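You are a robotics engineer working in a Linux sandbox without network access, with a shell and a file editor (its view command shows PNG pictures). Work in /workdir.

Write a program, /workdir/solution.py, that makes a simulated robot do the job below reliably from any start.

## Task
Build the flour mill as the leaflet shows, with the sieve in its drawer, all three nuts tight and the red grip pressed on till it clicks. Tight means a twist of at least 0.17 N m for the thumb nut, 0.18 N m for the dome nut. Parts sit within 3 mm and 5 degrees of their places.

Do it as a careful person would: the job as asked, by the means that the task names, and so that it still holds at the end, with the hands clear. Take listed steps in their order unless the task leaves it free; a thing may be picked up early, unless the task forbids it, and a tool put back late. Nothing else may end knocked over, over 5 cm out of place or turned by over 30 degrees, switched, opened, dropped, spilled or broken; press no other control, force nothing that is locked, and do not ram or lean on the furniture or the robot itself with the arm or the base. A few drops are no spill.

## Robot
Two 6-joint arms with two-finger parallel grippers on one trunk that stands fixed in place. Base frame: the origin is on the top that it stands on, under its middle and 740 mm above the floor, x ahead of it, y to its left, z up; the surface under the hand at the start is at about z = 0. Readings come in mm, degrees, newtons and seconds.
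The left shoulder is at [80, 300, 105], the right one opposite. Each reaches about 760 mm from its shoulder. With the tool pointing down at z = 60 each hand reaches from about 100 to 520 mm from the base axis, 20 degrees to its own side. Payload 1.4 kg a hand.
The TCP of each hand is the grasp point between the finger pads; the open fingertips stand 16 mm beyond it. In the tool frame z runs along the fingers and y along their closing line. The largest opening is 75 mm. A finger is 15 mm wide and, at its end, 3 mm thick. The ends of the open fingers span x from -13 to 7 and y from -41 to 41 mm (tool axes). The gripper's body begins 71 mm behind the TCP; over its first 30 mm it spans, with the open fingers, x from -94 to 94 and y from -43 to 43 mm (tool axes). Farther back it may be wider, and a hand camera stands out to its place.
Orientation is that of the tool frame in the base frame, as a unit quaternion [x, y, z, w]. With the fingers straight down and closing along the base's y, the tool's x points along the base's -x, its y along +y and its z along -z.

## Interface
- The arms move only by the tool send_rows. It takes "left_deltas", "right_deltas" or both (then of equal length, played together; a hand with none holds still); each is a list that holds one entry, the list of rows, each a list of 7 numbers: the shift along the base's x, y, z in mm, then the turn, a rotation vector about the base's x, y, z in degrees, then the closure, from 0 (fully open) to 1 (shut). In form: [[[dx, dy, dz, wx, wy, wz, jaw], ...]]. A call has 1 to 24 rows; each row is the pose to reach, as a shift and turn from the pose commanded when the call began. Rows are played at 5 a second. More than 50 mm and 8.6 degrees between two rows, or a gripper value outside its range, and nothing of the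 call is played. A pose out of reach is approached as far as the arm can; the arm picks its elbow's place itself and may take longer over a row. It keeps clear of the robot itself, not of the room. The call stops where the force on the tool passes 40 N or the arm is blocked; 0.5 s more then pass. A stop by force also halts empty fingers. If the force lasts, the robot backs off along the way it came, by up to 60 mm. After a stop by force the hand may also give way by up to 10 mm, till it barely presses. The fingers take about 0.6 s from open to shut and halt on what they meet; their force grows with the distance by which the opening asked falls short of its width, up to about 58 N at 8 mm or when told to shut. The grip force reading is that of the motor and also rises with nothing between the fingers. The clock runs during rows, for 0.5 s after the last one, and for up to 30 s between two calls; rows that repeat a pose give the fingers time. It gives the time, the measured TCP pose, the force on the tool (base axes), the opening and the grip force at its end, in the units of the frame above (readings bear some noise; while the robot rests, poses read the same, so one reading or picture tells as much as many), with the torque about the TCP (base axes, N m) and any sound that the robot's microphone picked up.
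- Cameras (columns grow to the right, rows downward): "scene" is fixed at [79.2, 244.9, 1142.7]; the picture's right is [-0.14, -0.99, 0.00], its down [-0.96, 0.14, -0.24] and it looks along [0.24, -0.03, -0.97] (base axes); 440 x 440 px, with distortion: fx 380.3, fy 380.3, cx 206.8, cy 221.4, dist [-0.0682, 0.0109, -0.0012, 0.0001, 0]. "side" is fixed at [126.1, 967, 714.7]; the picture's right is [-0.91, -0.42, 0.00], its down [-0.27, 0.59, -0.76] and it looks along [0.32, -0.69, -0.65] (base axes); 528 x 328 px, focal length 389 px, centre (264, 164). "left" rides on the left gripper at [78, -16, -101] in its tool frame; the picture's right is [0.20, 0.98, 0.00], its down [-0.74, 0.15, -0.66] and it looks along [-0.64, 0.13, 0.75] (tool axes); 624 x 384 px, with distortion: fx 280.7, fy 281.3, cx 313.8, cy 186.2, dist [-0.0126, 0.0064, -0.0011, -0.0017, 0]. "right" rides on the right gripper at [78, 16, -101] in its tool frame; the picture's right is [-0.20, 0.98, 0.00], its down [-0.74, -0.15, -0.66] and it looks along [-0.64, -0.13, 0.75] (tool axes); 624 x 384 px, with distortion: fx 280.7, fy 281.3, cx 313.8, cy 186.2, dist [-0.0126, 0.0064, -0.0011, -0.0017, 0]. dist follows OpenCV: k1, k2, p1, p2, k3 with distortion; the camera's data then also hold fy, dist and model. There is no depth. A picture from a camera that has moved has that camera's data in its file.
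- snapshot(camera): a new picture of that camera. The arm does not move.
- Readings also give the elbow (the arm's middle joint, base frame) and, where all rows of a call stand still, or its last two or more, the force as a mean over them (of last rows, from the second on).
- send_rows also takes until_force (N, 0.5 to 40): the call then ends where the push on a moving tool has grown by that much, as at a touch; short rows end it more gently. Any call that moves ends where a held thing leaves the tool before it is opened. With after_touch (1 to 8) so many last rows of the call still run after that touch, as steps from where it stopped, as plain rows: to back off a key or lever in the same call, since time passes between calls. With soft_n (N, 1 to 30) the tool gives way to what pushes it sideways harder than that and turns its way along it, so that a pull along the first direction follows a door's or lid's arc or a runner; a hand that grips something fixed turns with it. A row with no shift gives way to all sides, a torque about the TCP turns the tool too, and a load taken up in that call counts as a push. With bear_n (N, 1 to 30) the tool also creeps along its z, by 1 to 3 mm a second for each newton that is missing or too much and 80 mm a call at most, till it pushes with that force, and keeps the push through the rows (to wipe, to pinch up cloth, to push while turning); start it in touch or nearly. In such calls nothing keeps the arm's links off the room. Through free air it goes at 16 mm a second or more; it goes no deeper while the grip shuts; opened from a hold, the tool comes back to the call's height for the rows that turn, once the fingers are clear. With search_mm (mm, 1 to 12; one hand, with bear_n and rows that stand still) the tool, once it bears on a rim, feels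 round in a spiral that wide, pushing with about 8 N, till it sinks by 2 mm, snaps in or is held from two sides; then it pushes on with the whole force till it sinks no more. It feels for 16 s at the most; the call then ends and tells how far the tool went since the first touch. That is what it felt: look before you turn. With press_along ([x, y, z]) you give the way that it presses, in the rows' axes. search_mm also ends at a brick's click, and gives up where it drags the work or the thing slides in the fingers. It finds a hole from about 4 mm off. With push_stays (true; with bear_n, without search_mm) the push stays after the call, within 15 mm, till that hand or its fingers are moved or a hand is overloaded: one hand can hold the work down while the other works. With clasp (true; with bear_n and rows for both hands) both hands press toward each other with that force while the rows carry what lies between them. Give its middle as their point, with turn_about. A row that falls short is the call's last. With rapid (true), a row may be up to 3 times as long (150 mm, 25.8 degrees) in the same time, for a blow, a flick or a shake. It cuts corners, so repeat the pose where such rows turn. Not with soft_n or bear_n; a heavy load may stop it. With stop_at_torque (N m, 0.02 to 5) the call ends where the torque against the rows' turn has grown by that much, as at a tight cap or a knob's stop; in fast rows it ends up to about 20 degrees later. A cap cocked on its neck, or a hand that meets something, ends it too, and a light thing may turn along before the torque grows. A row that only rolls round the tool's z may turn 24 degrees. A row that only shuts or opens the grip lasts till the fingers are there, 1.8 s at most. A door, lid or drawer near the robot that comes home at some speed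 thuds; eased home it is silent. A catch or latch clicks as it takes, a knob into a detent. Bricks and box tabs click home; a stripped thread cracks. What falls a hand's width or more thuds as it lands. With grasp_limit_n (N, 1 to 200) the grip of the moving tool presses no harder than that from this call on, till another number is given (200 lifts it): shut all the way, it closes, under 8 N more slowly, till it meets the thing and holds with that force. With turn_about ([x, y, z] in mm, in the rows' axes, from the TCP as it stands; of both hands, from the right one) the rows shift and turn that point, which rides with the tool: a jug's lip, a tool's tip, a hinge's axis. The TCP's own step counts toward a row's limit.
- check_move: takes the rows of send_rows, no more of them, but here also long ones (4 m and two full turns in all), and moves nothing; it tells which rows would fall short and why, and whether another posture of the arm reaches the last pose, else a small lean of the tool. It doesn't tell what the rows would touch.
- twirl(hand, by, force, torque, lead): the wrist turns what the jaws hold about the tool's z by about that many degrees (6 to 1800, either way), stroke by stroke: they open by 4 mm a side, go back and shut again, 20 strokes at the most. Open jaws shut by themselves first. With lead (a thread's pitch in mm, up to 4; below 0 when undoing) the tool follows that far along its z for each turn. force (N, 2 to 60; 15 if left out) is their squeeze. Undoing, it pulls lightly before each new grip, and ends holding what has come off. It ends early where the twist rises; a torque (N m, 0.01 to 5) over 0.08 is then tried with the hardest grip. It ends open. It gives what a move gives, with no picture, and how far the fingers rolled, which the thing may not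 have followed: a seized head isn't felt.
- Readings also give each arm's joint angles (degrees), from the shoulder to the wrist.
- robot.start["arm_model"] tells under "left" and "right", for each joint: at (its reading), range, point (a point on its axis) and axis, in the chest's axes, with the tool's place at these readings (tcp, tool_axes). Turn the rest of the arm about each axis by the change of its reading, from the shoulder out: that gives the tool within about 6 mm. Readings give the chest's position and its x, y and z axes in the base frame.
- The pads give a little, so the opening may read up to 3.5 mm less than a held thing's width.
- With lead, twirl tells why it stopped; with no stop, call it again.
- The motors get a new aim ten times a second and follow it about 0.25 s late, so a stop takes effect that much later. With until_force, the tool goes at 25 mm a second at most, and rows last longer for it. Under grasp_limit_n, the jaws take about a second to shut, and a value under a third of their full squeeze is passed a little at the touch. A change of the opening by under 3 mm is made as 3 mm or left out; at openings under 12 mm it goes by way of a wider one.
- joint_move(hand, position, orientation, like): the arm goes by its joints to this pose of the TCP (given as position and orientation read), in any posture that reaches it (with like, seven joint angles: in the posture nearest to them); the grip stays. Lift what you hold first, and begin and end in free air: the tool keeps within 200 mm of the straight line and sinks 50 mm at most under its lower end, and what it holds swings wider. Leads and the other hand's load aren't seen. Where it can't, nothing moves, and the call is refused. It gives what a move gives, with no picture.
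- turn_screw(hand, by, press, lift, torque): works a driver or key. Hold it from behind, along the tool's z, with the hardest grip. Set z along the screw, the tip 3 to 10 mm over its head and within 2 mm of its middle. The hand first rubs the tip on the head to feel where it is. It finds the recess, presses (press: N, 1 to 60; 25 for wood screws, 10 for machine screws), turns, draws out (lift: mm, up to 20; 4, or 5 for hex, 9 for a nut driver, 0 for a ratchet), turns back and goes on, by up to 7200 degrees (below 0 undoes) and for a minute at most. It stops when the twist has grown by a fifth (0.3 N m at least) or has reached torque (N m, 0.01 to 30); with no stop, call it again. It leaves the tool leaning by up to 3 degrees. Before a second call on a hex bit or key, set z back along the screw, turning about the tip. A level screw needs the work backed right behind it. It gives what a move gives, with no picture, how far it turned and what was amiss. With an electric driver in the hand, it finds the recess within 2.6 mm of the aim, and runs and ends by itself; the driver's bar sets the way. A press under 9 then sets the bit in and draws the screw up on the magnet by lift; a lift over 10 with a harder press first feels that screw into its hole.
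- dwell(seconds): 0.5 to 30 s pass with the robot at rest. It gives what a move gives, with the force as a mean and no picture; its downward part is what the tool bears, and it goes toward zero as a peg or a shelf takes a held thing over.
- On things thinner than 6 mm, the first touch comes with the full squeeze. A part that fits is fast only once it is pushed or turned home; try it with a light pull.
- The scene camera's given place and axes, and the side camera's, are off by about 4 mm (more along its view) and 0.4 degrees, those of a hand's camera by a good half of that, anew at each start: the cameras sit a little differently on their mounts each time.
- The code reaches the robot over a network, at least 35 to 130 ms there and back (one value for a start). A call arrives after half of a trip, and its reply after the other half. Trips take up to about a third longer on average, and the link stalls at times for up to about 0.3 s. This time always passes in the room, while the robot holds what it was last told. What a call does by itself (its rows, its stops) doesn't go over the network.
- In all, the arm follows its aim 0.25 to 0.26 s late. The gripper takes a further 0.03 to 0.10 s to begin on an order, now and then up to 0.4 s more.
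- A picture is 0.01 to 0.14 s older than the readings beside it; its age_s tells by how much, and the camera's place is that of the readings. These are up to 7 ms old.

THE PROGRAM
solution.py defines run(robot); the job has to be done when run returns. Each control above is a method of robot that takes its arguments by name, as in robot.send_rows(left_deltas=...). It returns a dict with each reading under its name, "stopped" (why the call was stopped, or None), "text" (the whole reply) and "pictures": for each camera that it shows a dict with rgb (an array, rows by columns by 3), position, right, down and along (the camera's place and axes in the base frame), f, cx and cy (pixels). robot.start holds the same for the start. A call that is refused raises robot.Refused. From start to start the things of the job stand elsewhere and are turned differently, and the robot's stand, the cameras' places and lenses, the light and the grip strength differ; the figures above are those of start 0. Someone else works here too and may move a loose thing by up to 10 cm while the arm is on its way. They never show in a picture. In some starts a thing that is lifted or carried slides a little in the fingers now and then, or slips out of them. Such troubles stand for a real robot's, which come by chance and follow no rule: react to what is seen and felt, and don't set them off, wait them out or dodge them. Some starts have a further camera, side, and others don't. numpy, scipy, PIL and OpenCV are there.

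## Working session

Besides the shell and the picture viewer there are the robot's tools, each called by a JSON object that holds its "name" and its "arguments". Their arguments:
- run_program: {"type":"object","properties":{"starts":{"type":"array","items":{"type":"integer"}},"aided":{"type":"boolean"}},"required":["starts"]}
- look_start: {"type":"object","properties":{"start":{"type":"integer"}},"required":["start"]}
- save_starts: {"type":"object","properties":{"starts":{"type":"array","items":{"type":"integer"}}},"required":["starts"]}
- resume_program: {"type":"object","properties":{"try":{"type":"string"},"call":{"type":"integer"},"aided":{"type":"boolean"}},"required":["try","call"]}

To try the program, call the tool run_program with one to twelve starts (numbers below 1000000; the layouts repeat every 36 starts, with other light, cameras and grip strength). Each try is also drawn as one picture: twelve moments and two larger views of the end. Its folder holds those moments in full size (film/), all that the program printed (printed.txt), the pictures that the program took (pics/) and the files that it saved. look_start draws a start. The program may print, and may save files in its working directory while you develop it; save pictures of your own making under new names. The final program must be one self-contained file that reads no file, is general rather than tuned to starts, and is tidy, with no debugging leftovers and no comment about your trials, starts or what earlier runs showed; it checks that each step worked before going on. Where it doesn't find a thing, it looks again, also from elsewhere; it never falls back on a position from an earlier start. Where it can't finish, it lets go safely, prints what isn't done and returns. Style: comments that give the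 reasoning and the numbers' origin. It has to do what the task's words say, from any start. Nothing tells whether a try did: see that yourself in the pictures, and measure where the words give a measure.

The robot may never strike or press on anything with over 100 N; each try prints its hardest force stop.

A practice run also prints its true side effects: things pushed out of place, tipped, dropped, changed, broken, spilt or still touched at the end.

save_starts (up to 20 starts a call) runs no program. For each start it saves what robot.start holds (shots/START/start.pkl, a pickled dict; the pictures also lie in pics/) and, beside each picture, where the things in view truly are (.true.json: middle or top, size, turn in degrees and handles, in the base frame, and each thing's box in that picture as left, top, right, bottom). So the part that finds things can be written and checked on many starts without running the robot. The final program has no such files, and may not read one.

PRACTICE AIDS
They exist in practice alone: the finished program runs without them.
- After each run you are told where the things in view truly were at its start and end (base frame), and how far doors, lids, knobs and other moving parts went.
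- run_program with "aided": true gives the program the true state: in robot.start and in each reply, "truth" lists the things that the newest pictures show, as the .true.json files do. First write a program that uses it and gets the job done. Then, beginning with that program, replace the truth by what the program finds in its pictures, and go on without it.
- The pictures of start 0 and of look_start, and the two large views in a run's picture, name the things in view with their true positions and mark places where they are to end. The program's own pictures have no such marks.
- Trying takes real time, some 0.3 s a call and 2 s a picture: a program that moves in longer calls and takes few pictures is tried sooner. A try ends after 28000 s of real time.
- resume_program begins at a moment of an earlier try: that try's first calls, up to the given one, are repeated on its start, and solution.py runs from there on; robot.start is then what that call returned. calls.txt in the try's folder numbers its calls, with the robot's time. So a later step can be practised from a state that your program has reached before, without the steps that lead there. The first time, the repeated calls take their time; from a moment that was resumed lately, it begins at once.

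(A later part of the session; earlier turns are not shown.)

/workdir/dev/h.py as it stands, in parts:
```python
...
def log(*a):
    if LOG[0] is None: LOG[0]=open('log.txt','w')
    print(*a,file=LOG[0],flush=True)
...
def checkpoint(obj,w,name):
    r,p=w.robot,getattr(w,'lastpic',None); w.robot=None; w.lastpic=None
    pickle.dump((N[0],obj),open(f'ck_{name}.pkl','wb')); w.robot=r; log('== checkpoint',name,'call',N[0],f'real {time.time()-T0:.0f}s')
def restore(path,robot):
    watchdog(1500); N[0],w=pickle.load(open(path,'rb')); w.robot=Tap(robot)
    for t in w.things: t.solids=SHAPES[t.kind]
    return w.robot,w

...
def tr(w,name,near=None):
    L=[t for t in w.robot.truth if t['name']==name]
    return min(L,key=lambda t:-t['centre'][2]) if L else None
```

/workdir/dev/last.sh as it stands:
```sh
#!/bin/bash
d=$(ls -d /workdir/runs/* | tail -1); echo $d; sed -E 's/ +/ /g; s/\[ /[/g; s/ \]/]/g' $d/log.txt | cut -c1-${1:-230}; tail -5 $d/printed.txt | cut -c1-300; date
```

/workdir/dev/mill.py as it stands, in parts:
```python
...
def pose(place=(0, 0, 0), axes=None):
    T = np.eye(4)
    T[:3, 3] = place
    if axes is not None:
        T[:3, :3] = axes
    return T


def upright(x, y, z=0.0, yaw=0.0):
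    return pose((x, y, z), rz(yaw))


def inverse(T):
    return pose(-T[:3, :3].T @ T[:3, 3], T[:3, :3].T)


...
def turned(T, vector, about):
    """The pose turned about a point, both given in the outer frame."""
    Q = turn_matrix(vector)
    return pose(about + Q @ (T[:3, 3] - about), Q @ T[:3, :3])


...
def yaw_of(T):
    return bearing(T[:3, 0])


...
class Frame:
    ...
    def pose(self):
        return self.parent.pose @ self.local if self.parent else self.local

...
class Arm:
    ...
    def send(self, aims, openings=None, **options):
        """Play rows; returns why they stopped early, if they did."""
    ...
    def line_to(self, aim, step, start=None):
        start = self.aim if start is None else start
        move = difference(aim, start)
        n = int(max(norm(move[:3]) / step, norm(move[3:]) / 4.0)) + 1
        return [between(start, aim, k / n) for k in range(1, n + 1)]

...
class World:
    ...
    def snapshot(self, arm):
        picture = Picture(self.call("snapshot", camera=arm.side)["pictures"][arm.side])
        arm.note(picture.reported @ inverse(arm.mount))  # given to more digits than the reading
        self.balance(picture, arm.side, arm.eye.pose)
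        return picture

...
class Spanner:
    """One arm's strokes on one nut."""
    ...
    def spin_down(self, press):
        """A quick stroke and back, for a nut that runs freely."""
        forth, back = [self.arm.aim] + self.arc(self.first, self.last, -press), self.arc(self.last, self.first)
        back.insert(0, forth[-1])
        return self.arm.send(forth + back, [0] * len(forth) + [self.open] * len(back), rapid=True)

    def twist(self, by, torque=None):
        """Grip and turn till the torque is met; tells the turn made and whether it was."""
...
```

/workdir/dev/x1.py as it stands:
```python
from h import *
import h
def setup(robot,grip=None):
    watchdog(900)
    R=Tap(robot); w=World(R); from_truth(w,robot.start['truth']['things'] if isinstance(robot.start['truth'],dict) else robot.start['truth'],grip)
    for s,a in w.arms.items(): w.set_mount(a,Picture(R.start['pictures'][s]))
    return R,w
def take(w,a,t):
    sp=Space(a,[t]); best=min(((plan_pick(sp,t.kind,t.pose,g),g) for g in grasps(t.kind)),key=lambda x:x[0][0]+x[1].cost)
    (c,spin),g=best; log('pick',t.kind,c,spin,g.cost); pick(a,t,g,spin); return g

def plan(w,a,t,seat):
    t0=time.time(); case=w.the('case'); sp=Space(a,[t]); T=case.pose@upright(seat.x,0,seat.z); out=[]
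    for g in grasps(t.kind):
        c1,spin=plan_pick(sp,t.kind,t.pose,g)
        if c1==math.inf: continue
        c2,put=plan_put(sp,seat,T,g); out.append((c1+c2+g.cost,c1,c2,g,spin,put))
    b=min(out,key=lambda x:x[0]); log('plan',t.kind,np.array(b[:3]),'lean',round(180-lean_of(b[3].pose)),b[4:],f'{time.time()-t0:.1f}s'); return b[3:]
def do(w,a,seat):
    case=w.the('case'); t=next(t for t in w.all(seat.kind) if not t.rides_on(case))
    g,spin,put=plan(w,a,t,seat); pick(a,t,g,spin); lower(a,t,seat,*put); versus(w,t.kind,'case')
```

```bash
cd /workdir; dev/last.sh 260
```

```text
/workdir/runs/032_start0
733 t=1146.9 r0.6 l 5 d [-5.6 9.4 3.9 3.4 -1.5 -71.2] j0.51 {'rapid': True} got [-5. 10.3 1.8] [3.5 -1.8 -71.2] z 222.3 w 36.9 0.1 F [0.9 -0.2 1.2] M [0.01, 0.03, 0.04] 
734 look 1.4s bridge n188 e0.61 f0.69 s3 d0.7 | crank n100 e0.67 f0.58 s6 d2.5 | hopper n106 e0.78 f0.44 s3 d0.5 | dome nut n116 e0.41 f-1.00 s4 d1.7
 * steady 2.5899829411840347 75 -116
736 t=1149.2 r0.4 r 1 d [0. 0. 0. 0. 0. 0.] j0.68 got [-0.1 0.1 -0.4] [0. 0. 0.] z 117.7 w 24.0 0.1 F [0.8 -0.2 0.4] M [-0.01, 0.05, 0.0] 
737 t=1154.7 r1.5 r 24 d [58.4 486.9 125.6 68.9 -57.8 72.6] j0.68 got [58.9 485.6 130.5] [68.6 -58.4 72.3] z 248.2 w 24.0 0.0 F [-4.2 -2.1 -1.6] M [0.01, 0.01, -0.03] 
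738 t=1155.6 r0.2 r 1 d [0. 0. 0. 0. 0. 0.] j0.68 got [-0.1 0.1 -0.1] [0. 0. 0.] z 248.1 w 24.0 0.1 F [0.6 -0.1 0.7] M [-0.02, 0.03, -0.04] 
739 look 1.3s crank n63 e0.48 f0.52 s8 d17.6 | dome nut n48 e0.50 f-1.00 s18 d6.5
740 t=1158.2 r0.6 r 5 d [2.5 8.4 -30.1 -2.4 0.6 0.4] j0.68 {'until_force': 14} got [1.7 7.6 -27.1] [-2. 0.7 0.7] z 221.0 w 24.0 0.0 F [7.4 4.5 2.7] M [-0.05, 0.05, 0.01] 
741 look 1.2s crank n165 e0.62 f0.57 s30 d3.8 | thumb nut n39 e0.77 f0.76 s12 d2.5
742 t=1160.1 r0.5 r 3 d [-0.9 5.3 -13.2 1.1 -0.9 3.5] j0.68 {'until_force': 14} got [0.1 5.3 -17.6] [0.4 -0.9 3.2] z 203.4 w 24.0 0.1 F [-2.5 -1.9 -0.8] M [-0.01, 0.02, -0.02] 
743 look 0.9s crank n205 e0.49 f0.58 s13 d1.6 | thumb nut n61 e0.79 f0.77 s6 d0.9
744 t=1161.8 r0.4 r 2 d [0.1 2.3 -10.9 1.1 -0. 1.] j0.68 got [0.2 2.8 -8.3] [1.1 -0.7 1.3] z 195.1 w 24.0 0.1 F [0.5 0.3 1.] M [-0.05, 0.0, -0.04] 
745 t=1162.8 r0.6 r 2 d [-0.1 -0.4 -2.3 0. 0. 0.] j0.68 got [0.5 0.4 -4.9] [0. 0. 0.] z 190.2 w 24.0 0.0 F [0.9 0.3 1.4] M [-0.03, 0.01, -0.05] 
746 t=1163.8 r1.3 r 2 d [-0.6 -0.8 2.6 -0. 0. 0.] j0.68 got [-0.3 0. 0.2] [-0. 0.1 -0.1] z 190.4 w 24.0 0.1 F [-0.4 -0.4 -0.1] M [-0.01, -0.03, -0.07] 
747 t=1164.8 r1.2 r 2 d [-0.2 -0.6 1.7 -0. 0. 0.] j0.68 got [0.1 -0.4 0.1] [-0.1 0.1 0.2] z 190.5 w 24.0 0.1 F [-0.2 -0.8 0.] M [0.02, -0.01, -0.03] 
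748 t=1165.9 r1.1 r 2 d [-0.3 -0.3 1.6 -0. 0. 0.] j0.68 got [0.2 -0.5 0.2] [-0.1 0.2 -0.1] z 190.7 w 24.0 0.1 F [0. 0.3 -1.1] M [0.01, 0.0, -0.04] 
749 t=1166.9 r1.1 r 2 d [-0.4 0.1 1.5 -0. 0. 0.] j0.68 got [-0.5 -0.3 0.2] [-0. 0.3 -0.1] z 190.9 w 24.0 0.0 F [1.6 1.5 0.7] M [-0.02, -0.01, -0.04] 
750 t=1168.0 r1.2 r 1 d [0. 0. 0. 0. 0. 0.] j1.00 got [-1.3 -0.2 1.] [0. -0.2 0.5] z 191.9 w 7.2 58.3 F [-1.6 -1. 0.] M [0.05, -0.02, -0.01] 
 T held [('shaft', [377.0, 238.0, 133.0], -23.0, 1), ('pacer', [377.0, 237.0, 173.0], 30.0, 7), ('crank', [416.0, 221.0, 184.0], -22.0, 9), ('e nut', [377.0, 236.0, 207.0], 158.0, 1)] [-0.03, -0.01, 0.0] [-1.6 -1. 0.]
== checkpoint steady call 750 real 17s
101 -19 40.0
751 t=1169.3 r1.3 l 1 d [0. 0. 0. 0. 0. 0.] j0.51 got [0. 0. 0.] [0. 0. 0.] z 222.2 w 36.9 0.1 F [-0.1 0. 0.5] M [0.02, -0.02, 0.02] 
752 t=1170.3 r1.2 l 2 d [4.2 -1.7 0.5 0.1 -0.4 -0.1] j0.51 got [3.4 -1.4 0.6] [-0. 0.2 -0.1] z 222.8 w 36.9 0.1 F [-0.8 0.8 -1.1] M [0.02, 0.0, 0.01] 
753 t=1172.0 r2.0 l 5 d [5.8 -9.3 -4. -3.6 1.6 71.2] j0.51 {'rapid': True} got [6.7 -9.3 -0.9] [-3.3 1.6 71.4] z 221.9 w 36.9 0.1 F [-1.1 1.4 -0.9] M [-0.02, 0.04, -0.02] 
 T back [('shaft', [377.0, 238.0, 133.0], -22.0, 1), ('pacer', [377.0, 237.0, 173.0], 30.0, 7), ('crank', [416.0, 221.0, 184.0], -22.0, 9), ('e nut', [377.0, 236.0, 207.0], 158.0, 1)] [-0.02, 0.04, -0.02] [-1.8 0. 0.1]
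755 t=1173.2 r1.5 l 2 d [-5.6 1.4 -4.5 -0. 0. -0.] j0.51 got [-3.9 0.7 -6.8] [0.5 0.6 -0.2] z 215.1 w 36.9 0.0 F [2.2 -0.7 2.9] M [-0.03, 0.02, 0.01] 
756 t=1174.2 r1.1 l 2 d [-1.6 0.6 2.1 -0. 0. -0.] j0.51 got [-1.1 0.4 2.5] [-0.2 -0.4 0.] z 217.6 w 36.9 0.0 F [0.5 -0.5 1.1] M [-0.02, 0.01, -0.02] 
757 t=1178.5 r5.7 l 16 d [2.9 -0.7 2.1 -0.2 0. 0.] j0.51 {'rapid': True} got [-0.3 -0.2 3.5] [-0.5 -0.4 -0.1] z 221.1 w 37.4 0.1 F [-1.1 1.6 -1.5] M [-0.04, -0.01, -0.02] 
 T 0 [('shaft', [377.0, 239.0, 133.0], -24.0, 0), ('pacer', [377.0, 239.0, 173.0], 28.0, 7), ('crank', [416.0, 222.0, 184.0], -23.0, 8), ('e nut', [377.0, 238.0, 207.0], 38.0, 0)] [-0.04, -0.01, -0.02] [0.3 -0.8 -0.5]
759 t=1179.7 r1.1 l 2 d [-0.3 0.6 -3.6 0. 0. -0.] j0.51 got [0.8 -0.1 -3.] [0. 0. 0.] z 218.1 w 37.4 0.0 F [0.1 -0.4 0.8] M [-0.01, 0.0, 0.01] 
760 t=1183.9 r5.6 l 16 d [0.3 -0.6 3.6 -0. -0. 0.] j0.51 {'rapid': True} got [0.4 0. 1.9] [0.3 -0. 0.4] z 220.0 w 36.9 0.1 F [-2.4 1.5 -4.] M [0.07, 0.02, 0.06] 
 T 1 [('shaft', [377.0, 238.0, 133.0], -29.0, 1), ('pacer', [378.0, 238.0, 173.0], 23.0, 8), ('crank', [417.0, 222.0, 184.0], -23.0, 8), ('e nut', [378.0, 238.0, 206.0], -81.0, 1)] [0.07, 0.02, 0.06] [-1.2 -1.6 0.2]
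762 t=1185.1 r1.3 l 2 d [-1.5 0.6 -3.6 -0. 0. -0.] j0.51 got [-1. -0.1 -4.9] [0.2 0.3 -0.2] z 215.1 w 36.9 0.0 F [1.4 -0.8 1.] M [0.03, 0.02, 0.03] 
763 t=1189.4 r6.1 l 16 d [1.5 -0.6 2.6 0. -0. 0.] j0.51 {'rapid': True} got [-0.5 1.2 4.7] [-0.4 -0.2 -0.2] z 219.8 w 36.9 0.1 F [-1. 1.1 -2.4] M [0.01, -0.03, -0.02] 
 T 2 [('shaft', [377.0, 238.0, 133.0], -37.0, 1), ('pacer', [378.0, 238.0, 173.0], 17.0, 8), ('crank', [417.0, 221.0, 184.0], -23.0, 8), ('e nut', [379.0, 238.0, 206.0], 159.0, 1)] [0.01, -0.03, -0.02] [-0.4 -0.7 -0.1]
765 t=1190.6 r1.1 l 2 d [-0. -0.5 -3.3 -0. 0. -0.] j0.51 got [0.8 0. -2.9] [0.1 0. 0.] z 216.9 w 36.9 0.1 F [-1.4 1.3 -1.1] M [0.0, -0.02, 0.02] 
766 t=1194.9 r5.8 l 16 d [0. 0.5 3.3 0. -0. 0.] j0.51 {'rapid': True} got [-0.1 1.1 1.6] [0.1 0. 0.] z 218.5 w 37.4 0.0 F [-2.2 1.8 -2.2] M [0.02, -0.06, -0.02] 
 T 3 [('shaft', [377.0, 238.0, 133.0], -45.0, 1), ('pacer', [378.0, 238.0, 173.0], 11.0, 8), ('crank', [417.0, 221.0, 184.0], -23.0, 8), ('e nut', [378.0, 237.0, 205.0], 39.0, 1)] [0.02, -0.06, -0.02] [0. -0.8 -0.1]
768 t=1196.1 r1.1 l 2 d [-0.7 -1.6 -3.1 -0. 0. -0.] j0.51 got [0. -2.4 -0.8] [-0.2 -0.1 -0.1] z 217.7 w 37.4 0.1 F [0.1 -0.3 0.7] M [-0.02, 0.04, -0.01] 
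769 t=1197.2 r1.2 l 2 d [-0.7 0.8 -2.2 0. 0. -0.] j0.51 got [-1. 0.6 -4.4] [0.2 0.5 -0.1] z 213.3 w 37.4 0.2 F [0.4 -0.7 1.] M [0.03, 0.03, -0.03] 
770 t=1201.4 r6.0 l 16 d [1.4 0.8 4.4 0. -0. 0.] j0.51 {'rapid': True} got [1. -0.3 4.8] [-0.1 -0.5 0.3] z 218.1 w 36.9 0.1 F [-0.6 0.9 -1.1] M [-0.05, 0.01, 0.01] 
 T 4 [('shaft', [377.0, 239.0, 133.0], -64.0, 1), ('pacer', [378.0, 239.0, 173.0], -6.0, 8), ('crank', [417.0, 222.0, 184.0], -23.0, 8), ('e nut', [378.0, 238.0, 205.0], -81.0, 1)] [-0.05, 0.01, 0.01] [0. -0.1 0.9]
772 t=1202.6 r1.5 l 2 d [-0.7 0.5 -2.7 0. 0. -0.] j0.51 got [0.8 0.1 -2.7] [0. 0. 0.] z 215.4 w 36.9 0.1 F [-0.4 -0.6 0.8] M [0.03, 0.02, 0.01] 
773 t=1206.9 r6.5 l 16 d [0.7 -0.5 2.7 -0. -0. 0.] j0.51 {'rapid': True} got [-0.6 0.3 2.9] [-0. 0. -0.3] z 218.3 w 36.9 0.0 F [-0.9 0.9 -0.8] M [-0.01, -0.05, -0.02] 
 T 5 [('shaft', [377.0, 239.0, 133.0], -88.0, 1), ('pacer', [377.0, 238.0, 173.0], -25.0, 8), ('crank', [416.0, 222.0, 184.0], -23.0, 8), ('e nut', [378.0, 238.0, 205.0], 160.0, 1)] [-0.01, -0.05, -0.02] [-0.6 0.2 -0.4]
== checkpoint six call 774 real 73s
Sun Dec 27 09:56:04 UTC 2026
```

```bash
cd /workdir; tail -3 runs/032_start0/calls.txt | cut -c1-200; cat > solution.py <<'E'
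import sys; sys.path.insert(0,'/workdir/dev')
from x1 import *
def run(robot):
    R,w=restore('/workdir/runs/032_start0/ck_six.pkl',robot); a=w.builder=w.arms['left']; b=w.arms['right']; case=w.the('case')
    def show(tag):
        log('   T',tag,[(t['name'][-5:],t['centre'],t['yaw'],t['tilt']) for t in R.truth if t['name'] in('dome nut','crank','mill shaft','copper spacer')],np.round(a.torque,2).tolist(),b.force,b.read[:3,3],b.aim[:3,3])
    t=w.the("dome nut"); cr=w.the("crank")
    S=Spanner(a,t); log(S.first,S.last)
    R.snapshot(camera='left')
    for n in range(24):
        z=tr(w,'dome nut')['centre'][2]-11.5
        if z<189.4: break
        t.local=upright(0,0,z)
        if n%4==0: b.send([pose((*b.aim[:2,3],b.read[2,3]-6),b.aim[:3,:3])])
        S.spin_down(0); R.snapshot(camera='left'); show(n)
    checkpoint(w,w,'near')
    for n in range(6):
        z=tr(w,'dome nut')['centre'][2]-11.5
        t.local=upright(0,0,z)
        b.send([pose((*b.aim[:2,3],b.read[2,3]-3),b.aim[:3,:3])])
        log(S.twist(S.first-S.last,0.11)); R.snapshot(camera='left'); show(n)
    R.snapshot(camera='side'); checkpoint(w,w,'seat')
E
```

```text
772 1202.6 s send_rows
773 1206.9 s send_rows
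774 1207.0 s snapshot
```

{"name": "resume_program", "arguments": {"try": "032_start0", "call": 774, "aided": true}}

```text
start 0: the program ran to its end; ended at 1353 s after 86 calls; force stops 0; side effects: ml crank is still touched; picture: runs/033_start0/film.png
truly, at the start (base frame, mm): mill case middle [398.0, 226.0, 85.0], turned -91.0 degrees; flour drawer middle [185.0, 432.0, 24.0], turned 13.0 degrees; flour sieve middle [353.0, 386.0, 10.0], turned 175.0 degrees; mill shaft middle [480.0, 94.0, 72.0], turned -89.0 degrees; grinding cone middle [227.0, 244.0, 13.0], turned 120.0 degrees; grinding ring middle [264.0, 83.0, 14.0], turned 20.0 degrees; mill hopper middle [476.0, -16.0, 23.0], turned -91.0 degrees; pillar middle [368.0, 91.0, 41.0], turned -89.0 degrees; pillar middle [424.0, 93.0, 41.0], turned -89.0 degrees; bridge bar middle [390.0, 584.0, 5.0], turned 3.0 degrees; bearing bush middle [154.0, 114.0, 9.0], turned 124.0 degrees; copper spacer middle [450.0, -101.0, 5.0], turned -49.0 degrees; crank middle [607.0, 546.0, 12.0], turned 104.0 degrees; thumb nut middle [309.0, 2.0, 6.0], turned -82.0 degrees; thumb nut middle [372.0, -57.0, 6.0], turned -23.0 degrees; dome nut middle [208.0, -104.0, 12.0], turned -16.0 degrees
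truly, at the end (base frame, mm): mill case middle [377.0, 239.0, 85.0], turned -52.0 degrees; flour drawer middle [185.0, 432.0, 24.0], turned 13.0 degrees; flour sieve middle [345.0, 395.0, 10.0], turned 172.0 degrees; mill shaft middle [378.0, 239.0, 133.0], turned -108.0 degrees; grinding cone middle [377.0, 239.0, 100.0], turned 70.0 degrees; grinding ring middle [377.0, 239.0, 88.0], turned 115.0 degrees; mill hopper middle [377.0, 239.0, 117.0], turned -81.0 degrees; pillar middle [411.0, 195.0, 110.0], turned -79.0 degrees; pillar middle [342.0, 283.0, 110.0], turned -84.0 degrees; bridge bar middle [377.0, 239.0, 151.0], turned -52.0 degrees; bearing bush middle [378.0, 239.0, 156.0], turned -127.0 degrees; copper spacer middle [379.0, 239.0, 173.0], turned -36.0 degrees; crank middle [417.0, 221.0, 187.0], turned -27.0 degrees; thumb nut middle [411.0, 195.0, 162.0], turned -54.0 degrees; thumb nut middle [342.0, 283.0, 162.0], turned 13.0 degrees; dome nut middle [379.0, 239.0, 201.0], turned 143.0 degrees
```

```bash
cd /workdir; dev/last.sh 260
```

```text
/workdir/runs/033_start0
101 -19
776 t=1208.6 r1.2 r 1 d [0. 0. -7.8 0. 0. 0.] j1.00 got [0.4 0.5 -0.1] [0.7 -0.8 -0.] z 192.6 w 7.2 58.7 F [4. 3.4 2.5] M [0.02, 0.12, 0.0] 
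777 t=1212.8 r7.1 l 16 d [1.3 1.3 0.3 -3.6 3.2 -0.2] j0.51 {'rapid': True} got [0.7 1.2 0.7] [-3.7 3. -0.2] z 219.1 w 37.3 0.1 F [-2.1 0.9 -1.4] M [-0.02, -0.01, -0.04] 
 T 0 [('shaft', [377.0, 238.0, 133.0], -93.0, 1), ('pacer', [377.0, 238.0, 173.0], -29.0, 8), ('crank', [417.0, 221.0, 184.0], -23.0, 8), ('e nut', [378.0, 237.0, 204.0], 39.0, 1)] [-0.02, -0.01, -0.04] [2.6 1.5 2.2] [457.4 203.9 192.2] [456.7 204.5 186.8]
779 t=1217.3 r8.0 l 16 d [-0. -0. -1. -0. 0. 0.] j0.51 {'rapid': True} got [-0.1 -0.1 -2.6] [0. 0.2 -0.] z 216.5 w 36.7 0.0 F [1.2 0.8 -0.7] M [-0.1, -0.01, -0.06] 
 T 1 [('shaft', [377.0, 238.0, 133.0], -93.0, 1), ('pacer', [377.0, 237.0, 173.0], -29.0, 8), ('crank', [416.0, 221.0, 184.0], -22.0, 8), ('e nut', [377.0, 237.0, 204.0], -81.0, 1)] [-0.1, -0.01, -0.06] [0.9 -0.9 0.] [457.1 204.1 192.2] [456.7 204.5 186.8]
781 t=1221.7 r7.7 l 16 d [-0. 0. 0. -0. 0. 0.] j0.51 {'rapid': True} got [0.3 0.9 2.6] [-0.1 -0.1 0.1] z 219.1 w 36.9 0.2 F [-2.6 2.5 -3.] M [-0.06, -0.01, -0.02] 
 T 2 [('shaft', [377.0, 238.0, 133.0], -94.0, 1), ('pacer', [377.0, 238.0, 173.0], -29.0, 8), ('crank', [416.0, 221.0, 184.0], -23.0, 8), ('e nut', [377.0, 237.0, 203.0], 159.0, 1)] [-0.06, -0.01, -0.02] [2. 1.3 1.4] [457.3 204. 192.4] [456.7 204.5 186.8]
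783 t=1226.2 r7.9 l 16 d [-0. -0. -1. -0. 0. 0.] j0.51 {'rapid': True} got [1. -1.8 -2.4] [0. -0.1 0.1] z 216.7 w 37.3 0.1 F [0. -0.5 0.6] M [-0.02, 0.04, -0.04] 
 T 3 [('shaft', [377.0, 238.0, 133.0], -95.0, 1), ('pacer', [377.0, 237.0, 173.0], -30.0, 8), ('crank', [416.0, 221.0, 184.0], -22.0, 8), ('e nut', [377.0, 237.0, 203.0], 38.0, 1)] [-0.02, 0.04, -0.04] [2. 1.3 1.5] [457.2 203.8 192.5] [456.7 204.5 186.8]
785 t=1227.3 r1.6 r 1 d [0. 0. -0.3 0. 0. 0.] j1.00 got [1.3 -0.3 0.4] [0.2 0.1 -0.3] z 192.9 w 7.2 57.9 F [8.9 5.9 2.2] M [0.02, 0.08, 0.05] 
786 t=1231.5 r7.7 l 16 d [-0. 0. 0. -0. 0. 0.] j0.51 {'rapid': True} got [0.6 1.3 0.1] [0.2 0.1 0.1] z 216.8 w 36.7 0.0 F [-3.1 1. -2.6] M [-0.02, -0.04, 0.0] 
 T 4 [('shaft', [377.0, 238.0, 133.0], -96.0, 1), ('pacer', [378.0, 237.0, 173.0], -30.0, 8), ('crank', [417.0, 221.0, 184.0], -22.0, 8), ('e nut', [378.0, 237.0, 203.0], -81.0, 1)] [-0.02, -0.04, 0.0] [1.5 1.7 2.] [457.3 204.4 192.2] [456.7 204.5 186.5]
788 t=1235.9 r9.3 l 16 d [-0. 0. 0. -0. 0. 0.] j0.51 {'rapid': True} got [-0.6 0. 0.] [-0.1 -0.2 0.1] z 216.8 w 36.9 0.0 F [0.1 0.5 0.8] M [0.0, 0.01, 0.0] 
 T 5 [('shaft', [378.0, 238.0, 133.0], -97.0, 1), ('pacer', [379.0, 238.0, 173.0], -31.0, 7), ('crank', [418.0, 222.0, 184.0], -23.0, 7), ('e nut', [379.0, 238.0, 202.0], 160.0, 1)] [0.0, 0.01, 0.0] [1.1 1.2 1.5] [457.6 204.7 192.7] [456.7 204.5 186.5]
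790 t=1240.3 r8.6 l 16 d [-0. -0. -1. 0. 0. 0.] j0.51 {'rapid': True} got [-0.1 0.6 -1.1] [0.1 0.2 -0.2] z 215.7 w 37.0 0.2 F [-0.6 1.8 -1.8] M [0.02, 0.01, -0.01] 
 T 6 [('shaft', [378.0, 239.0, 133.0], -101.0, 1), ('pacer', [379.0, 239.0, 173.0], -34.0, 7), ('crank', [417.0, 221.0, 185.0], -26.0, 7), ('e nut', [379.0, 239.0, 202.0], 74.0, 1)] [0.02, 0.01, -0.01] [1.4 -0.1 1.7] [456.1 202.8 194.4] [456.7 204.5 186.5]
792 t=1244.8 r8.4 l 16 d [-0. 0. 0. -0. 0. 0.] j0.51 {'rapid': True} got [-0.3 -1. -0.5] [-0.1 -0. -0.] z 215.2 w 37.2 0.0 F [-1.4 1.7 -0.3] M [-0.01, 0.01, 0.0] 
 T 7 [('shaft', [378.0, 239.0, 133.0], -103.0, 1), ('pacer', [379.0, 239.0, 173.0], -35.0, 7), ('crank', [417.0, 220.0, 186.0], -27.0, 7), ('e nut', [379.0, 239.0, 202.0], 73.0, 1)] [-0.01, 0.01, 0.0] [1.6 -0.3 1.6] [455.9 202.1 194.8] [456.7 204.5 186.5]
794 t=1245.7 r1.4 r 1 d [0. 0. 2.3 0. 0. 0.] j1.00 got [0. -0.1 0.] [-0.1 0.1 -0.] z 194.8 w 7.2 58.2 F [-3. -2.5 0.1] M [0.1, -0.11, 0.12] 
795 t=1250.0 r8.3 l 16 d [-0. 0. 0. -0. 0. 0.] j0.51 {'rapid': True} got [0.7 0. -0.2] [0.1 0. 0.] z 215.1 w 37.2 0.0 F [-1. 0.4 -2.9] M [-0.03, -0.07, 0.0] 
 T 8 [('shaft', [378.0, 239.0, 133.0], -104.0, 1), ('pacer', [379.0, 239.0, 173.0], -36.0, 6), ('crank', [417.0, 220.0, 186.0], -27.0, 6), ('e nut', [379.0, 239.0, 202.0], 37.0, 1)] [-0.03, -0.07, 0.0] [-1.7 -1.5 0.] [455.7 201.8 195.3] [456.7 204.5 188.8]
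797 t=1254.4 r8.3 l 16 d [-0. 0. 0. -0. 0. 0.] j0.51 {'rapid': True} got [0.1 1.3 0.4] [0.3 -0. 0.5] z 215.5 w 37.2 0.0 F [1.5 -0.5 0.9] M [0.01, 0.01, 0.02] 
 T 9 [('shaft', [378.0, 239.0, 133.0], -105.0, 1), ('pacer', [379.0, 239.0, 173.0], -36.0, 6), ('crank', [417.0, 220.0, 186.0], -27.0, 6), ('e nut', [379.0, 239.0, 202.0], 36.0, 1)] [0.01, 0.01, 0.02] [-2.8 -2.6 -0.5] [455.2 201.8 195.5] [456.7 204.5 188.8]
799 t=1258.8 r8.0 l 16 d [-0. 0. 0. -0. 0. 0.] j0.51 {'rapid': True} got [-0.7 -0.9 0.7] [-0.2 -0.1 -0.2] z 216.2 w 37.4 0.0 F [-1.6 1.8 -1.5] M [-0.02, 0.0, -0.04] 
 T 10 [('shaft', [378.0, 239.0, 133.0], -105.0, 1), ('pacer', [379.0, 239.0, 173.0], -36.0, 6), ('crank', [417.0, 220.0, 186.0], -28.0, 6), ('e nut', [379.0, 239.0, 202.0], 36.0, 1)] [-0.02, 0.0, -0.04] [-0.9 -1.6 0.5] [455.1 201.8 195.6] [456.7 204.5 188.8]
801 t=1263.2 r10.0 l 16 d [-0. 0. 0. -0. 0. 0.] j0.51 {'rapid': True} got [0.5 0.8 -0.3] [0.2 -0. -0.1] z 215.9 w 36.5 0.0 F [-0.7 0.8 -1.8] M [0.03, -0.02, -0.05] 
 T 11 [('shaft', [378.0, 239.0, 133.0], -105.0, 1), ('pacer', [379.0, 239.0, 173.0], -36.0, 6), ('crank', [417.0, 220.0, 186.0], -28.0, 6), ('e nut', [380.0, 239.0, 202.0], 36.0, 1)] [0.03, -0.02, -0.05] [-0.7 -1.3 1.1] [455. 201.9 195.6] [456.7 204.5 188.8]
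803 t=1264.3 r1.6 r 1 d [0. 0. 0.8 0. 0. 0.] j1.00 got [0. 0.3 0.2] [0.1 -0.1 -0.1] z 195.8 w 7.0 58.3 F [2.2 0.5 0.8] M [0.06, -0.08, 0.09] 
804 t=1268.5 r9.5 l 16 d [-0. 0. 0. -0. 0. 0.] j0.51 {'rapid': True} got [0.6 0.4 0.] [0.1 0. 0.2] z 215.9 w 37.4 0.0 F [-3.2 0.9 -3.4] M [0.03, -0.07, 0.04] 
 T 12 [('shaft', [378.0, 239.0, 133.0], -105.0, 1), ('pacer', [379.0, 239.0, 173.0], -36.0, 6), ('crank', [417.0, 220.0, 186.0], -28.0, 6), ('e nut', [379.0, 239.0, 202.0], 36.0, 1)] [0.03, -0.07, 0.04] [0.4 -0.1 -0.1] [454.9 202.3 195.5] [456.7 204.5 189.6]
806 t=1273.0 r8.8 l 16 d [-0. 0. 0. -0. 0. 0.] j0.51 {'rapid': True} got [-1.2 -0.9 0.5] [-0.3 0.3 0.] z 216.4 w 37.5 0.1 F [-2.8 3.1 -2.5] M [-0.03, 0.0, -0.05] 
 T 13 [('shaft', [378.0, 239.0, 133.0], -106.0, 1), ('pacer', [379.0, 239.0, 173.0], -37.0, 6), ('crank', [417.0, 220.0, 186.0], -28.0, 6), ('e nut', [380.0, 239.0, 202.0], 35.0, 1)] [-0.03, 0.0, -0.05] [-0.5 -1.7 -0.3] [454.7 202.1 195.5] [456.7 204.5 189.6]
808 t=1277.4 r8.4 l 16 d [-0. 0. 0. -0. 0. 0.] j0.51 {'rapid': True} got [-0.2 -0.5 -0.4] [0.1 -0.2 -0.2] z 216.0 w 36.5 0.0 F [-1.6 1.1 -0.4] M [-0.01, 0.02, -0.03] 
 T 14 [('shaft', [378.0, 239.0, 133.0], -107.0, 1), ('pacer', [379.0, 239.0, 173.0], -37.0, 6), ('crank', [417.0, 220.0, 186.0], -28.0, 6), ('e nut', [380.0, 239.0, 202.0], 35.0, 1)] [-0.01, 0.02, -0.03] [0. -0.9 0.9] [454.7 202.2 195.5] [456.7 204.5 189.6]
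810 t=1281.8 r7.7 l 16 d [-0. 0. 0. -0. 0. 0.] j0.51 {'rapid': True} got [-0.2 -0.2 -0.6] [0.2 0.3 -0.2] z 215.4 w 36.5 0.1 F [-2.8 2.8 -3.7] M [-0.05, -0.01, -0.01] 
 T 15 [('shaft', [378.0, 239.0, 133.0], -107.0, 1), ('pacer', [379.0, 239.0, 173.0], -38.0, 6), ('crank', [416.0, 220.0, 186.0], -28.0, 6), ('e nut', [380.0, 239.0, 202.0], 35.0, 1)] [-0.05, -0.01, -0.01] [-1.5 -1.3 0.2] [454.5 202.3 195.6] [456.7 204.5 189.6]
812 t=1282.8 r1.3 r 1 d [0. 0. 0. 0. 0. 0.] j1.00 got [0. 0. 0.] [0. 0. 0.] z 195.6 w 6.8 57.9 F [-0.2 -0.9 0.6] M [0.11, -0.14, 0.1] 
813 t=1287.0 r7.6 l 16 d [-0. 0. 0. -0. 0. 0.] j0.51 {'rapid': True} got [-0.8 2.6 -0.8] [0. -0. 0.3] z 215.1 w 37.4 0.1 F [1.3 -2.4 1.4] M [0.04, 0.0, 0.03] 
 T 16 [('shaft', [378.0, 239.0, 133.0], -108.0, 1), ('pacer', [379.0, 239.0, 173.0], -38.0, 6), ('crank', [416.0, 219.0, 186.0], -29.0, 6), ('e nut', [380.0, 239.0, 202.0], 35.0, 1)] [0.04, 0.0, 0.03] [-1.2 -0.2 0.3] [454.4 202.2 195.6] [456.7 204.5 189.6]
815 t=1291.9 r9.3 l 16 d [-0. 0. 0. -0. 0. 0.] j0.51 {'rapid': True} got [1.2 -1.4 -0.9] [-0.1 -0.2 -0.1] z 214.2 w 37.4 0.0 F [-0.7 1.1 -1.4] M [-0.06, 0.02, -0.01] 
 T 17 [('shaft', [378.0, 239.0, 133.0], -108.0, 1), ('pacer', [379.0, 239.0, 173.0], -38.0, 6), ('crank', [416.0, 219.0, 186.0], -29.0, 6), ('e nut', [380.0, 239.0, 202.0], 35.0, 1)] [-0.06, 0.02, -0.01] [-0.4 -0.5 0.4] [454.3 202.3 195.6] [456.7 204.5 189.6]
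817 t=1296.1 r7.3 l 16 d [-0. 0. 0. -0. 0. 0.] j0.51 {'rapid': True} got [-0.6 -0.7 1.5] [0.1 0.1 -0.2] z 215.7 w 36.7 0.0 F [-0.8 0.6 -1.] M [-0.03, 0.01, 0.05] 
 T 18 [('shaft', [378.0, 239.0, 133.0], -109.0, 1), ('pacer', [379.0, 239.0, 173.0], -39.0, 6), ('crank', [416.0, 219.0, 186.0], -29.0, 6), ('e nut', [380.0, 239.0, 202.0], 34.0, 1)] [-0.03, 0.01, 0.05] [-0.1 -0.2 0.7] [454.1 202.2 195.8] [456.7 204.5 189.6]
819 t=1300.5 r8.4 l 16 d [-0. 0. 0. -0. 0. 0.] j0.51 {'rapid': True} got [-0.2 0.7 -0.9] [0. -0.1 -0.] z 214.8 w 37.5 0.1 F [-1.9 0.8 -1.8] M [-0.03, -0.01, -0.01] 
 T 19 [('shaft', [378.0, 239.0, 133.0], -110.0, 1), ('pacer', [379.0, 239.0, 173.0], -39.0, 6), ('crank', [416.0, 219.0, 186.0], -29.0, 6), ('e nut', [380.0, 239.0, 202.0], 34.0, 1)] [-0.03, -0.01, -0.01] [0. -0.9 0.7] [453.9 202.1 195.8] [456.7 204.5 189.6]
821 t=1301.5 r1.4 r 1 d [0. 0. 0.2 0. 0. 0.] j1.00 got [0.1 0.1 0.] [0. 0. 0.] z 195.8 w 6.8 58.0 F [0.6 -0.7 0.4] M [0.1, -0.11, 0.09] 
822 t=1305.7 r8.3 l 16 d [-0. 0. 0. -0. 0. 0.] j0.51 {'rapid': True} got [-0.1 0.2 0.8] [-0.1 0. 0.3] z 215.7 w 37.4 0.0 F [-0.9 0.6 -1.5] M [0.0, -0.01, 0.02] 
 T 20 [('shaft', [378.0, 239.0, 133.0], -110.0, 1), ('pacer', [379.0, 239.0, 173.0], -39.0, 6), ('crank', [416.0, 219.0, 186.0], -29.0, 6), ('e nut', [380.0, 239.0, 202.0], 34.0, 1)] [0.0, -0.01, 0.02] [0.3 -1. 0.6] [453.8 202.1 195.8] [456.7 204.5 189.8]
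824 t=1310.2 r8.1 l 16 d [-0. 0. 0. -0. 0. 0.] j0.51 {'rapid': True} got [0.4 0.5 0.1] [0.1 -0.1 -0.1] z 215.8 w 36.5 0.0 F [-0.5 1.2 -0.3] M [0.01, 0.02, 0.01] 
 T 21 [('shaft', [378.0, 239.0, 133.0], -111.0, 1), ('pacer', [379.0, 239.0, 173.0], -40.0, 6), ('crank', [416.0, 219.0, 186.0], -30.0, 6), ('e nut', [380.0, 239.0, 202.0], 34.0, 1)] [0.01, 0.02, 0.01] [0.2 -1.1 0.4] [453.7 202.1 195.8] [456.7 204.5 189.8]
826 t=1314.6 r7.7 l 16 d [-0. 0. 0. -0. 0. 0.] j0.51 {'rapid': True} got [0.2 -1.2 -2.] [0. 0.1 0.1] z 213.8 w 36.5 0.0 F [-1.1 1.4 -1.5] M [0.04, -0.02, -0.02] 
 T 22 [('shaft', [378.0, 239.0, 133.0], -111.0, 1), ('pacer', [379.0, 239.0, 173.0], -40.0, 6), ('crank', [416.0, 219.0, 186.0], -30.0, 6), ('e nut', [380.0, 239.0, 202.0], 34.0, 1)] [0.04, -0.02, -0.02] [-0.5 -0.8 0.8] [453.7 202.1 195.8] [456.7 204.5 189.8]
828 t=1319.0 r7.2 l 16 d [-0. 0. 0. -0. 0. 0.] j0.51 {'rapid': True} got [0.3 0.4 1.4] [-0.2 -0.1 0.] z 215.2 w 36.6 0.1 F [-2.3 1.1 -1.9] M [-0.01, -0.03, -0.07] 
 T 23 [('shaft', [378.0, 239.0, 133.0], -112.0, 1), ('pacer', [379.0, 239.0, 173.0], -40.0, 6), ('crank', [416.0, 219.0, 186.0], -29.0, 6), ('e nut', [380.0, 239.0, 202.0], 34.0, 1)] [-0.01, -0.03, -0.07] [-2.7 -2.9 -0.6] [453.7 202.4 196.2] [456.7 204.5 189.8
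== checkpoint near call 829 real 292s
830 t=1320.0 r1.4 r 1 d [0. 0. 3.4 0. 0. 0.] j1.00 got [0.5 0.5 -0.3] [-0.1 0.1 -0.2] z 195.9 w 6.8 58.2 F [-2.8 -3.1 -1.4] M [0.18, -0.2, 0.1] 
831 t=1321.0 r1.7 l 1 d [0. 0. 0. 0. 0. 0.] j1.00 got [0.9 -0.5 0.2] [0.1 -0.2 -0.1] z 215.4 w 24.9 57.9 F [-0.6 1.1 -0.1] M [-0.05, 0.06, 0.03] 
832 t=1321.9 r2.3 l 7 d [-3.7 14.3 0.4 5.5 -2. -119.9] j1.00 {'rapid': True, 'stop_at_torque': 0.11} got [-0.3 0.5 0.2] [0.4 0.4 -2.5] z 215.6 w 24.8 57.8 F [-1.3 2.1 -0.2] M [0.07, 0.03, -0.07] ['stopped in row 2 (left hand): the torque grew by the amount ask
 * torque [0.07, 0.03, -0.07]
833 t=1323.4 r2.2 l 3 d [-2.1 0.3 -2.9 -0.1 -0.3 2.6] j0.51 {'rapid': True} got [-1.7 0.6 -3.2] [-0.3 -0.3 2.6] z 212.4 w 36.9 0.1 F [-2.4 1.7 -3.] M [-0.03, -0.05, -0.06] 
(2.628600089643328, True)
 T 0 [('shaft', [378.0, 239.0, 133.0], -105.0, 1), ('pacer', [379.0, 239.0, 173.0], -36.0, 6), ('crank', [416.0, 220.0, 187.0], -28.0, 6), ('e nut', [379.0, 239.0, 202.0], 33.0, 1)] [-0.03, -0.05, -0.06] [-1. -0.6 -1.8] [455. 203.7 197.5] [456.7 204.5 193.2]
835 t=1324.4 r1.4 r 1 d [0. 0. 1.3 0. 0. 0.] j1.00 got [-0.3 0.2 -0.2] [-0.1 -0. -0.1] z 197.3 w 6.8 58.2 F [-1.7 -2.1 -1.9] M [0.06, -0.16, 0.05] 
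836 t=1325.5 r2.0 l 1 d [0. 0. 0. 0. 0. 0.] j1.00 got [1.1 -0.5 0.4] [0.1 -0.4 -0.] z 212.8 w 24.9 58.2 F [0.6 0.3 0.6] M [0.01, 0.06, -0.05] 
837 t=1326.9 r3.2 l 7 d [-3.7 14.3 0.4 5.5 -2. -120.] j1.00 {'rapid': True, 'stop_at_torque': 0.11} got [-3.4 4. 2.9] [1.8 -1.2 -41.5] z 215.7 w 24.8 58.0 F [-1.8 0.2 -1.8] M [0.16, -0.12, -0.02] ['stopped in row 3 (left hand): the torque grew by the amount as
 * torque [0.16, -0.12, -0.02]
838 t=1328.7 r3.0 l 5 d [1.9 -4. -3. -1.6 1.5 41.6] j0.51 {'rapid': True} got [1.2 -3.5 -3.] [-1.8 1.5 41.8] z 212.7 w 36.7 0.0 F [-3. 3. -3.4] M [-0.1, 0.02, -0.03] 
(41.44431663767912, True)
 T 1 [('shaft', [378.0, 239.0, 133.0], -106.0, 1), ('pacer', [378.0, 239.0, 173.0], -36.0, 5), ('crank', [416.0, 220.0, 187.0], -27.0, 5), ('e nut', [379.0, 240.0, 202.0], -3.0, 1)] [-0.1, 0.02, -0.03] [-1.3 -0.8 -0.9] [455. 204. 197.8] [456.7 204.5 194.5]
840 t=1329.7 r1.2 r 1 d [0. 0. 0.3 0. 0. 0.] j1.00 got [0. 0. 0.] [0. 0.1 -0.1] z 197.8 w 6.8 58.2 F [-0.2 -0.2 -1.5] M [0.01, -0.06, 0.05] 
841 t=1330.7 r1.5 l 1 d [0. 0. 0. 0. 0. 0.] j1.00 got [1.2 -0.4 0.1] [-0.3 -0.3 -0.1] z 212.7 w 25.0 58.1 F [-0.5 0.5 -0.] M [-0.02, 0.0, -0.03] 
842 t=1332.2 r3.0 l 7 d [-3.7 14.3 0.4 5.4 -2. -119.7] j1.00 {'rapid': True, 'stop_at_torque': 0.11} got [-3.8 3.9 3.] [2.3 -1. -43.8] z 215.7 w 24.5 58.1 F [-1.1 1.2 -2.2] M [0.1, -0.08, -0.06] ['stopped in row 3 (left hand): the torque grew by the amount ask
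 * torque [0.1, -0.08, -0.06]
843 t=1334.1 r2.7 l 5 d [3.2 -3.6 -3. -1.7 0.9 43.7] j0.51 {'rapid': True} got [3.7 -2.7 -3.5] [-1.6 0.9 43.8] z 212.2 w 36.5 0.0 F [-0.4 -0.2 -0.1] M [-0.05, 0.02, -0.03] 
(43.82301698776399, True)
 T 2 [('shaft', [378.0, 239.0, 133.0], -106.0, 1), ('pacer', [378.0, 240.0, 173.0], -36.0, 5), ('crank', [417.0, 220.0, 187.0], -27.0, 5), ('e nut', [379.0, 240.0, 202.0], -37.0, 1)] [-0.05, 0.02, -0.03] [0.3 0.3 -0.7] [455.3 204.1 198.2] [456.7 204.5 194.8]
845 t=1335.1 r1.5 r 1 d [0. 0. 0.4 0. 0. 0.] j1.00 got [0. 0. 0.] [-0.1 0. -0.2] z 198.2 w 6.8 57.8 F [0.1 -0.3 0.7] M [0.05, -0.05, 0.04] 
846 t=1336.1 r1.7 l 1 d [0. 0. 0. 0. 0. 0.] j1.00 got [1.4 -0.7 0.1] [-0.3 -0.2 -0.1] z 212.3 w 25.0 58.5 F [0.4 0.5 -0.4] M [-0.01, 0.04, -0.01] 
847 t=1337.6 r3.3 l 7 d [-3.7 14.3 0.4 5.5 -2. -119.9] j1.00 {'rapid': True, 'stop_at_torque': 0.11} got [-2.9 4. 3.3] [2.3 -1.5 -44.2] z 215.6 w 24.5 58.8 F [-1.7 0.6 -1.2] M [0.09, -0.07, -0.06] ['stopped in row 3 (left hand): the torque grew by the amount a
 * torque [0.09, -0.07, -0.06]
848 t=1339.4 r3.2 l 5 d [1. -4.2 -2.9 -2.1 1.6 44.3] j0.51 {'rapid': True} got [0.2 -1.7 -3.1] [-2. 1.6 44.6] z 212.5 w 36.5 0.2 F [1.8 -1.6 0.8] M [0.05, 0.04, 0.04] 
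(44.19870582308991, True)
 T 3 [('shaft', [378.0, 239.0, 133.0], -106.0, 1), ('pacer', [378.0, 240.0, 173.0], -36.0, 4), ('crank', [416.0, 221.0, 187.0], -27.0, 4), ('e nut', [379.0, 240.0, 201.0], -74.0, 1)] [0.05, 0.04, 0.04] [-0.9 -2.1 -0.1] [455.1 204.6 198.4] [456.7 204.5 195.2]
850 t=1340.4 r1.4 r 1 d [0. 0. 0.2 0. 0. 0.] j1.00 got [-0.1 0. 0.] [0. 0. 0.] z 198.4 w 6.8 58.2 F [-0.4 -0.4 -0.1] M [0.02, -0.08, 0.02] 
851 t=1341.5 r2.1 l 1 d [0. 0. 0. 0. 0. 0.] j1.00 got [1.8 -0.8 0.] [-0.4 -0.3 0.] z 212.6 w 25.0 58.5 F [-0.8 0.9 -0.5] M [-0.04, 0.03, 0.02] 
852 t=1343.9 r5.7 l 7 d [-3.7 14.3 -0.6 5.4 -2. -119.7] j1.00 {'rapid': True, 'stop_at_torque': 0.11} got [-3. 7.5 3.6] [3.9 -2.1 -77.1] z 216.2 w 24.8 57.8 F [1.5 0.8 3.] M [0.09, -0.08, -0.07] ['stopped in row 5 (left hand): the torque grew by the amount ask
 * torque [0.09, -0.08, -0.07]
853 t=1345.8 r3.2 l 6 d [2.1 -8.3 -4.5 -3.4 2.2 76.8] j0.51 {'rapid': True} got [0.6 -6.8 -4.2] [-3.8 2.2 77.1] z 212.0 w 36.9 0.1 F [-0.9 1.8 -0.3] M [-0.03, 0.02, 0.01] 
(76.92821340652839, True)
 T 4 [('shaft', [378.0, 239.0, 133.0], -107.0, 1), ('pacer', [379.0, 239.0, 173.0], -36.0, 4), ('crank', [417.0, 220.0, 187.0], -27.0, 4), ('e nut', [379.0, 239.0, 201.0], -145.0, 1)] [-0.03, 0.02, 0.01] [0.6 0. 0.1] [455.8 204.5 198.8] [456.7 204.5 195.4]
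855 t=1346.8 r1.3 r 1 d [0. 0. 0.4 0. 0. 0.] j1.00 got [0. 0. 0.] [0. 0. 0.] z 198.8 w 6.8 57.5 F [1.1 -0.8 -0.8] M [0.04, -0.07, 0.01] 
856 t=1347.9 r1.7 l 1 d [0. 0. 0. 0. 0. 0.] j1.00 got [2.3 -2. 0.2] [0. -0.7 0.1] z 212.2 w 24.9 57.9 F [-0.6 1.6 -0.5] M [-0.02, 0.06, -0.05] 
857 t=1350.4 r5.5 l 7 d [-3.7 14.3 0.5 5.4 -2. -119.6] j1.00 {'rapid': True, 'stop_at_torque': 0.11} got [-3.8 9.2 3.1] [4.1 -1.9 -78.5] z 215.3 w 24.8 58.0 F [1.1 0. 2.3] M [0.13, -0.04, -0.05] ['stopped in row 5 (left hand): the torque grew by the amount ask
 * torque [0.13, -0.04, -0.05]
858 t=1352.5 r3.1 l 6 d [3. -8.7 -3.6 -3.4 2.3 78.1] j0.51 {'rapid': True} got [3.6 -7.4 -4.5] [-3.5 2.3 78.1] z 210.8 w 36.7 0.1 F [-0.8 0. -1.2] M [-0.02, 0.06, -0.02] 
(78.27246355222319, True)
 T 5 [('shaft', [378.0, 239.0, 133.0], -108.0, 1), ('pacer', [379.0, 239.0, 173.0], -36.0, 3), ('crank', [417.0, 221.0, 187.0], -27.0, 3), ('e nut', [379.0, 239.0, 201.0], 143.0, 1)] [-0.02, 0.06, -0.02] [-0.4 0.3 0.8] [455.5 204.5 199.8] [456.7 204.5 195.8]
== checkpoint seat call 860 real 357s
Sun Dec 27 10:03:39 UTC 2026
```

```bash
cd /workdir; cat > solution.py <<'E'
import sys; sys.path.insert(0,'/workdir/dev')
from x1 import *
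def run(robot):
    R,w=restore('/workdir/runs/033_start0/ck_seat.pkl',robot); a=w.builder=w.arms['left']; b=w.arms['right']; case=w.the('case')
    def show(tag):
        log('   T',tag,[(t['name'][-5:],t['centre'],t['yaw'],t['tilt']) for t in R.truth if t['name'] in('dome nut','crank','mill shaft','copper spacer')],np.round(a.torque,2).tolist(),b.force,b.read[:3,3],b.aim[:3,3])
    t=w.the("dome nut"); cr=w.the("crank")
    S=Spanner(a,t); log(S.first,S.last)
    log(cr.local, b.pose)
    G=inverse(cr.pose)@b.pose
    az=yaw_of(cr.local)
    hub=cr.place; ax=cr.pose[:3,1]
    b.send(b.line_to(turned(b.aim,-ax*7,hub-b.pose[:3,3]+b.read[:3,3])@np.eye(4),4))
    b.send([pose((*b.aim[:2,3],203),b.aim[:3,:3])]*2)
    R.snapshot(camera='left'); show('level')
    for n in range(10):
        z=tr(w,'dome nut')['centre'][2]-11.5
        t.local=upright(0,0,z)
        turn,snug=S.twist(S.first-S.last,0.11); R.snapshot(camera='left'); show((n,turn,snug))
        if snug: break
    checkpoint(w,w,'snug')
    for n in range(3):
        turn,snug=S.twist(30,0.24); R.snapshot(camera='left'); show((n,turn,snug))
    R.snapshot(camera='side'); checkpoint(w,w,'seat')
E
```

```text
(no output)
```

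{"name": "resume_program", "arguments": {"try": "033_start0", "call": 860, "aided": true}}

```text
start 0: the program ran to its end; ended at 1379 s after 24 calls; force stops 0; side effects: ml crank is still touched; picture: runs/034_start0/film.png
truly, at the start (base frame, mm): mill case middle [398.0, 226.0, 85.0], turned -91.0 degrees; flour drawer middle [185.0, 432.0, 24.0], turned 13.0 degrees; flour sieve middle [353.0, 386.0, 10.0], turned 175.0 degrees; mill shaft middle [480.0, 94.0, 72.0], turned -89.0 degrees; grinding cone middle [227.0, 244.0, 13.0], turned 120.0 degrees; grinding ring middle [264.0, 83.0, 14.0], turned 20.0 degrees; mill hopper middle [476.0, -16.0, 23.0], turned -91.0 degrees; pillar middle [368.0, 91.0, 41.0], turned -89.0 degrees; pillar middle [424.0, 93.0, 41.0], turned -89.0 degrees; bridge bar middle [390.0, 584.0, 5.0], turned 3.0 degrees; bearing bush middle [154.0, 114.0, 9.0], turned 124.0 degrees; copper spacer middle [450.0, -101.0, 5.0], turned -49.0 degrees; crank middle [607.0, 546.0, 12.0], turned 104.0 degrees; thumb nut middle [309.0, 2.0, 6.0], turned -82.0 degrees; thumb nut middle [372.0, -57.0, 6.0], turned -23.0 degrees; dome nut middle [208.0, -104.0, 12.0], turned -16.0 degrees
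truly, at the end (base frame, mm): mill case middle [377.0, 239.0, 85.0], turned -52.0 degrees; flour drawer middle [185.0, 432.0, 24.0], turned 13.0 degrees; flour sieve middle [345.0, 395.0, 10.0], turned 172.0 degrees; mill shaft middle [376.0, 238.0, 133.0], turned -110.0 degrees; grinding cone middle [376.0, 239.0, 100.0], turned 67.0 degrees; grinding ring middle [377.0, 239.0, 88.0], turned 115.0 degrees; mill hopper middle [377.0, 239.0, 117.0], turned -81.0 degrees; pillar middle [411.0, 195.0, 110.0], turned -79.0 degrees; pillar middle [342.0, 283.0, 110.0], turned -84.0 degrees; bridge bar middle [377.0, 239.0, 151.0], turned -52.0 degrees; bearing bush middle [376.0, 239.0, 156.0], turned -127.0 degrees; copper spacer middle [376.0, 238.0, 172.0], turned -36.0 degrees; crank middle [413.0, 221.0, 189.0], turned -24.0 degrees; thumb nut middle [411.0, 195.0, 162.0], turned -54.0 degrees; thumb nut middle [342.0, 283.0, 162.0], turned 13.0 degrees; dome nut middle [375.0, 238.0, 200.0], turned -64.0 degrees
```

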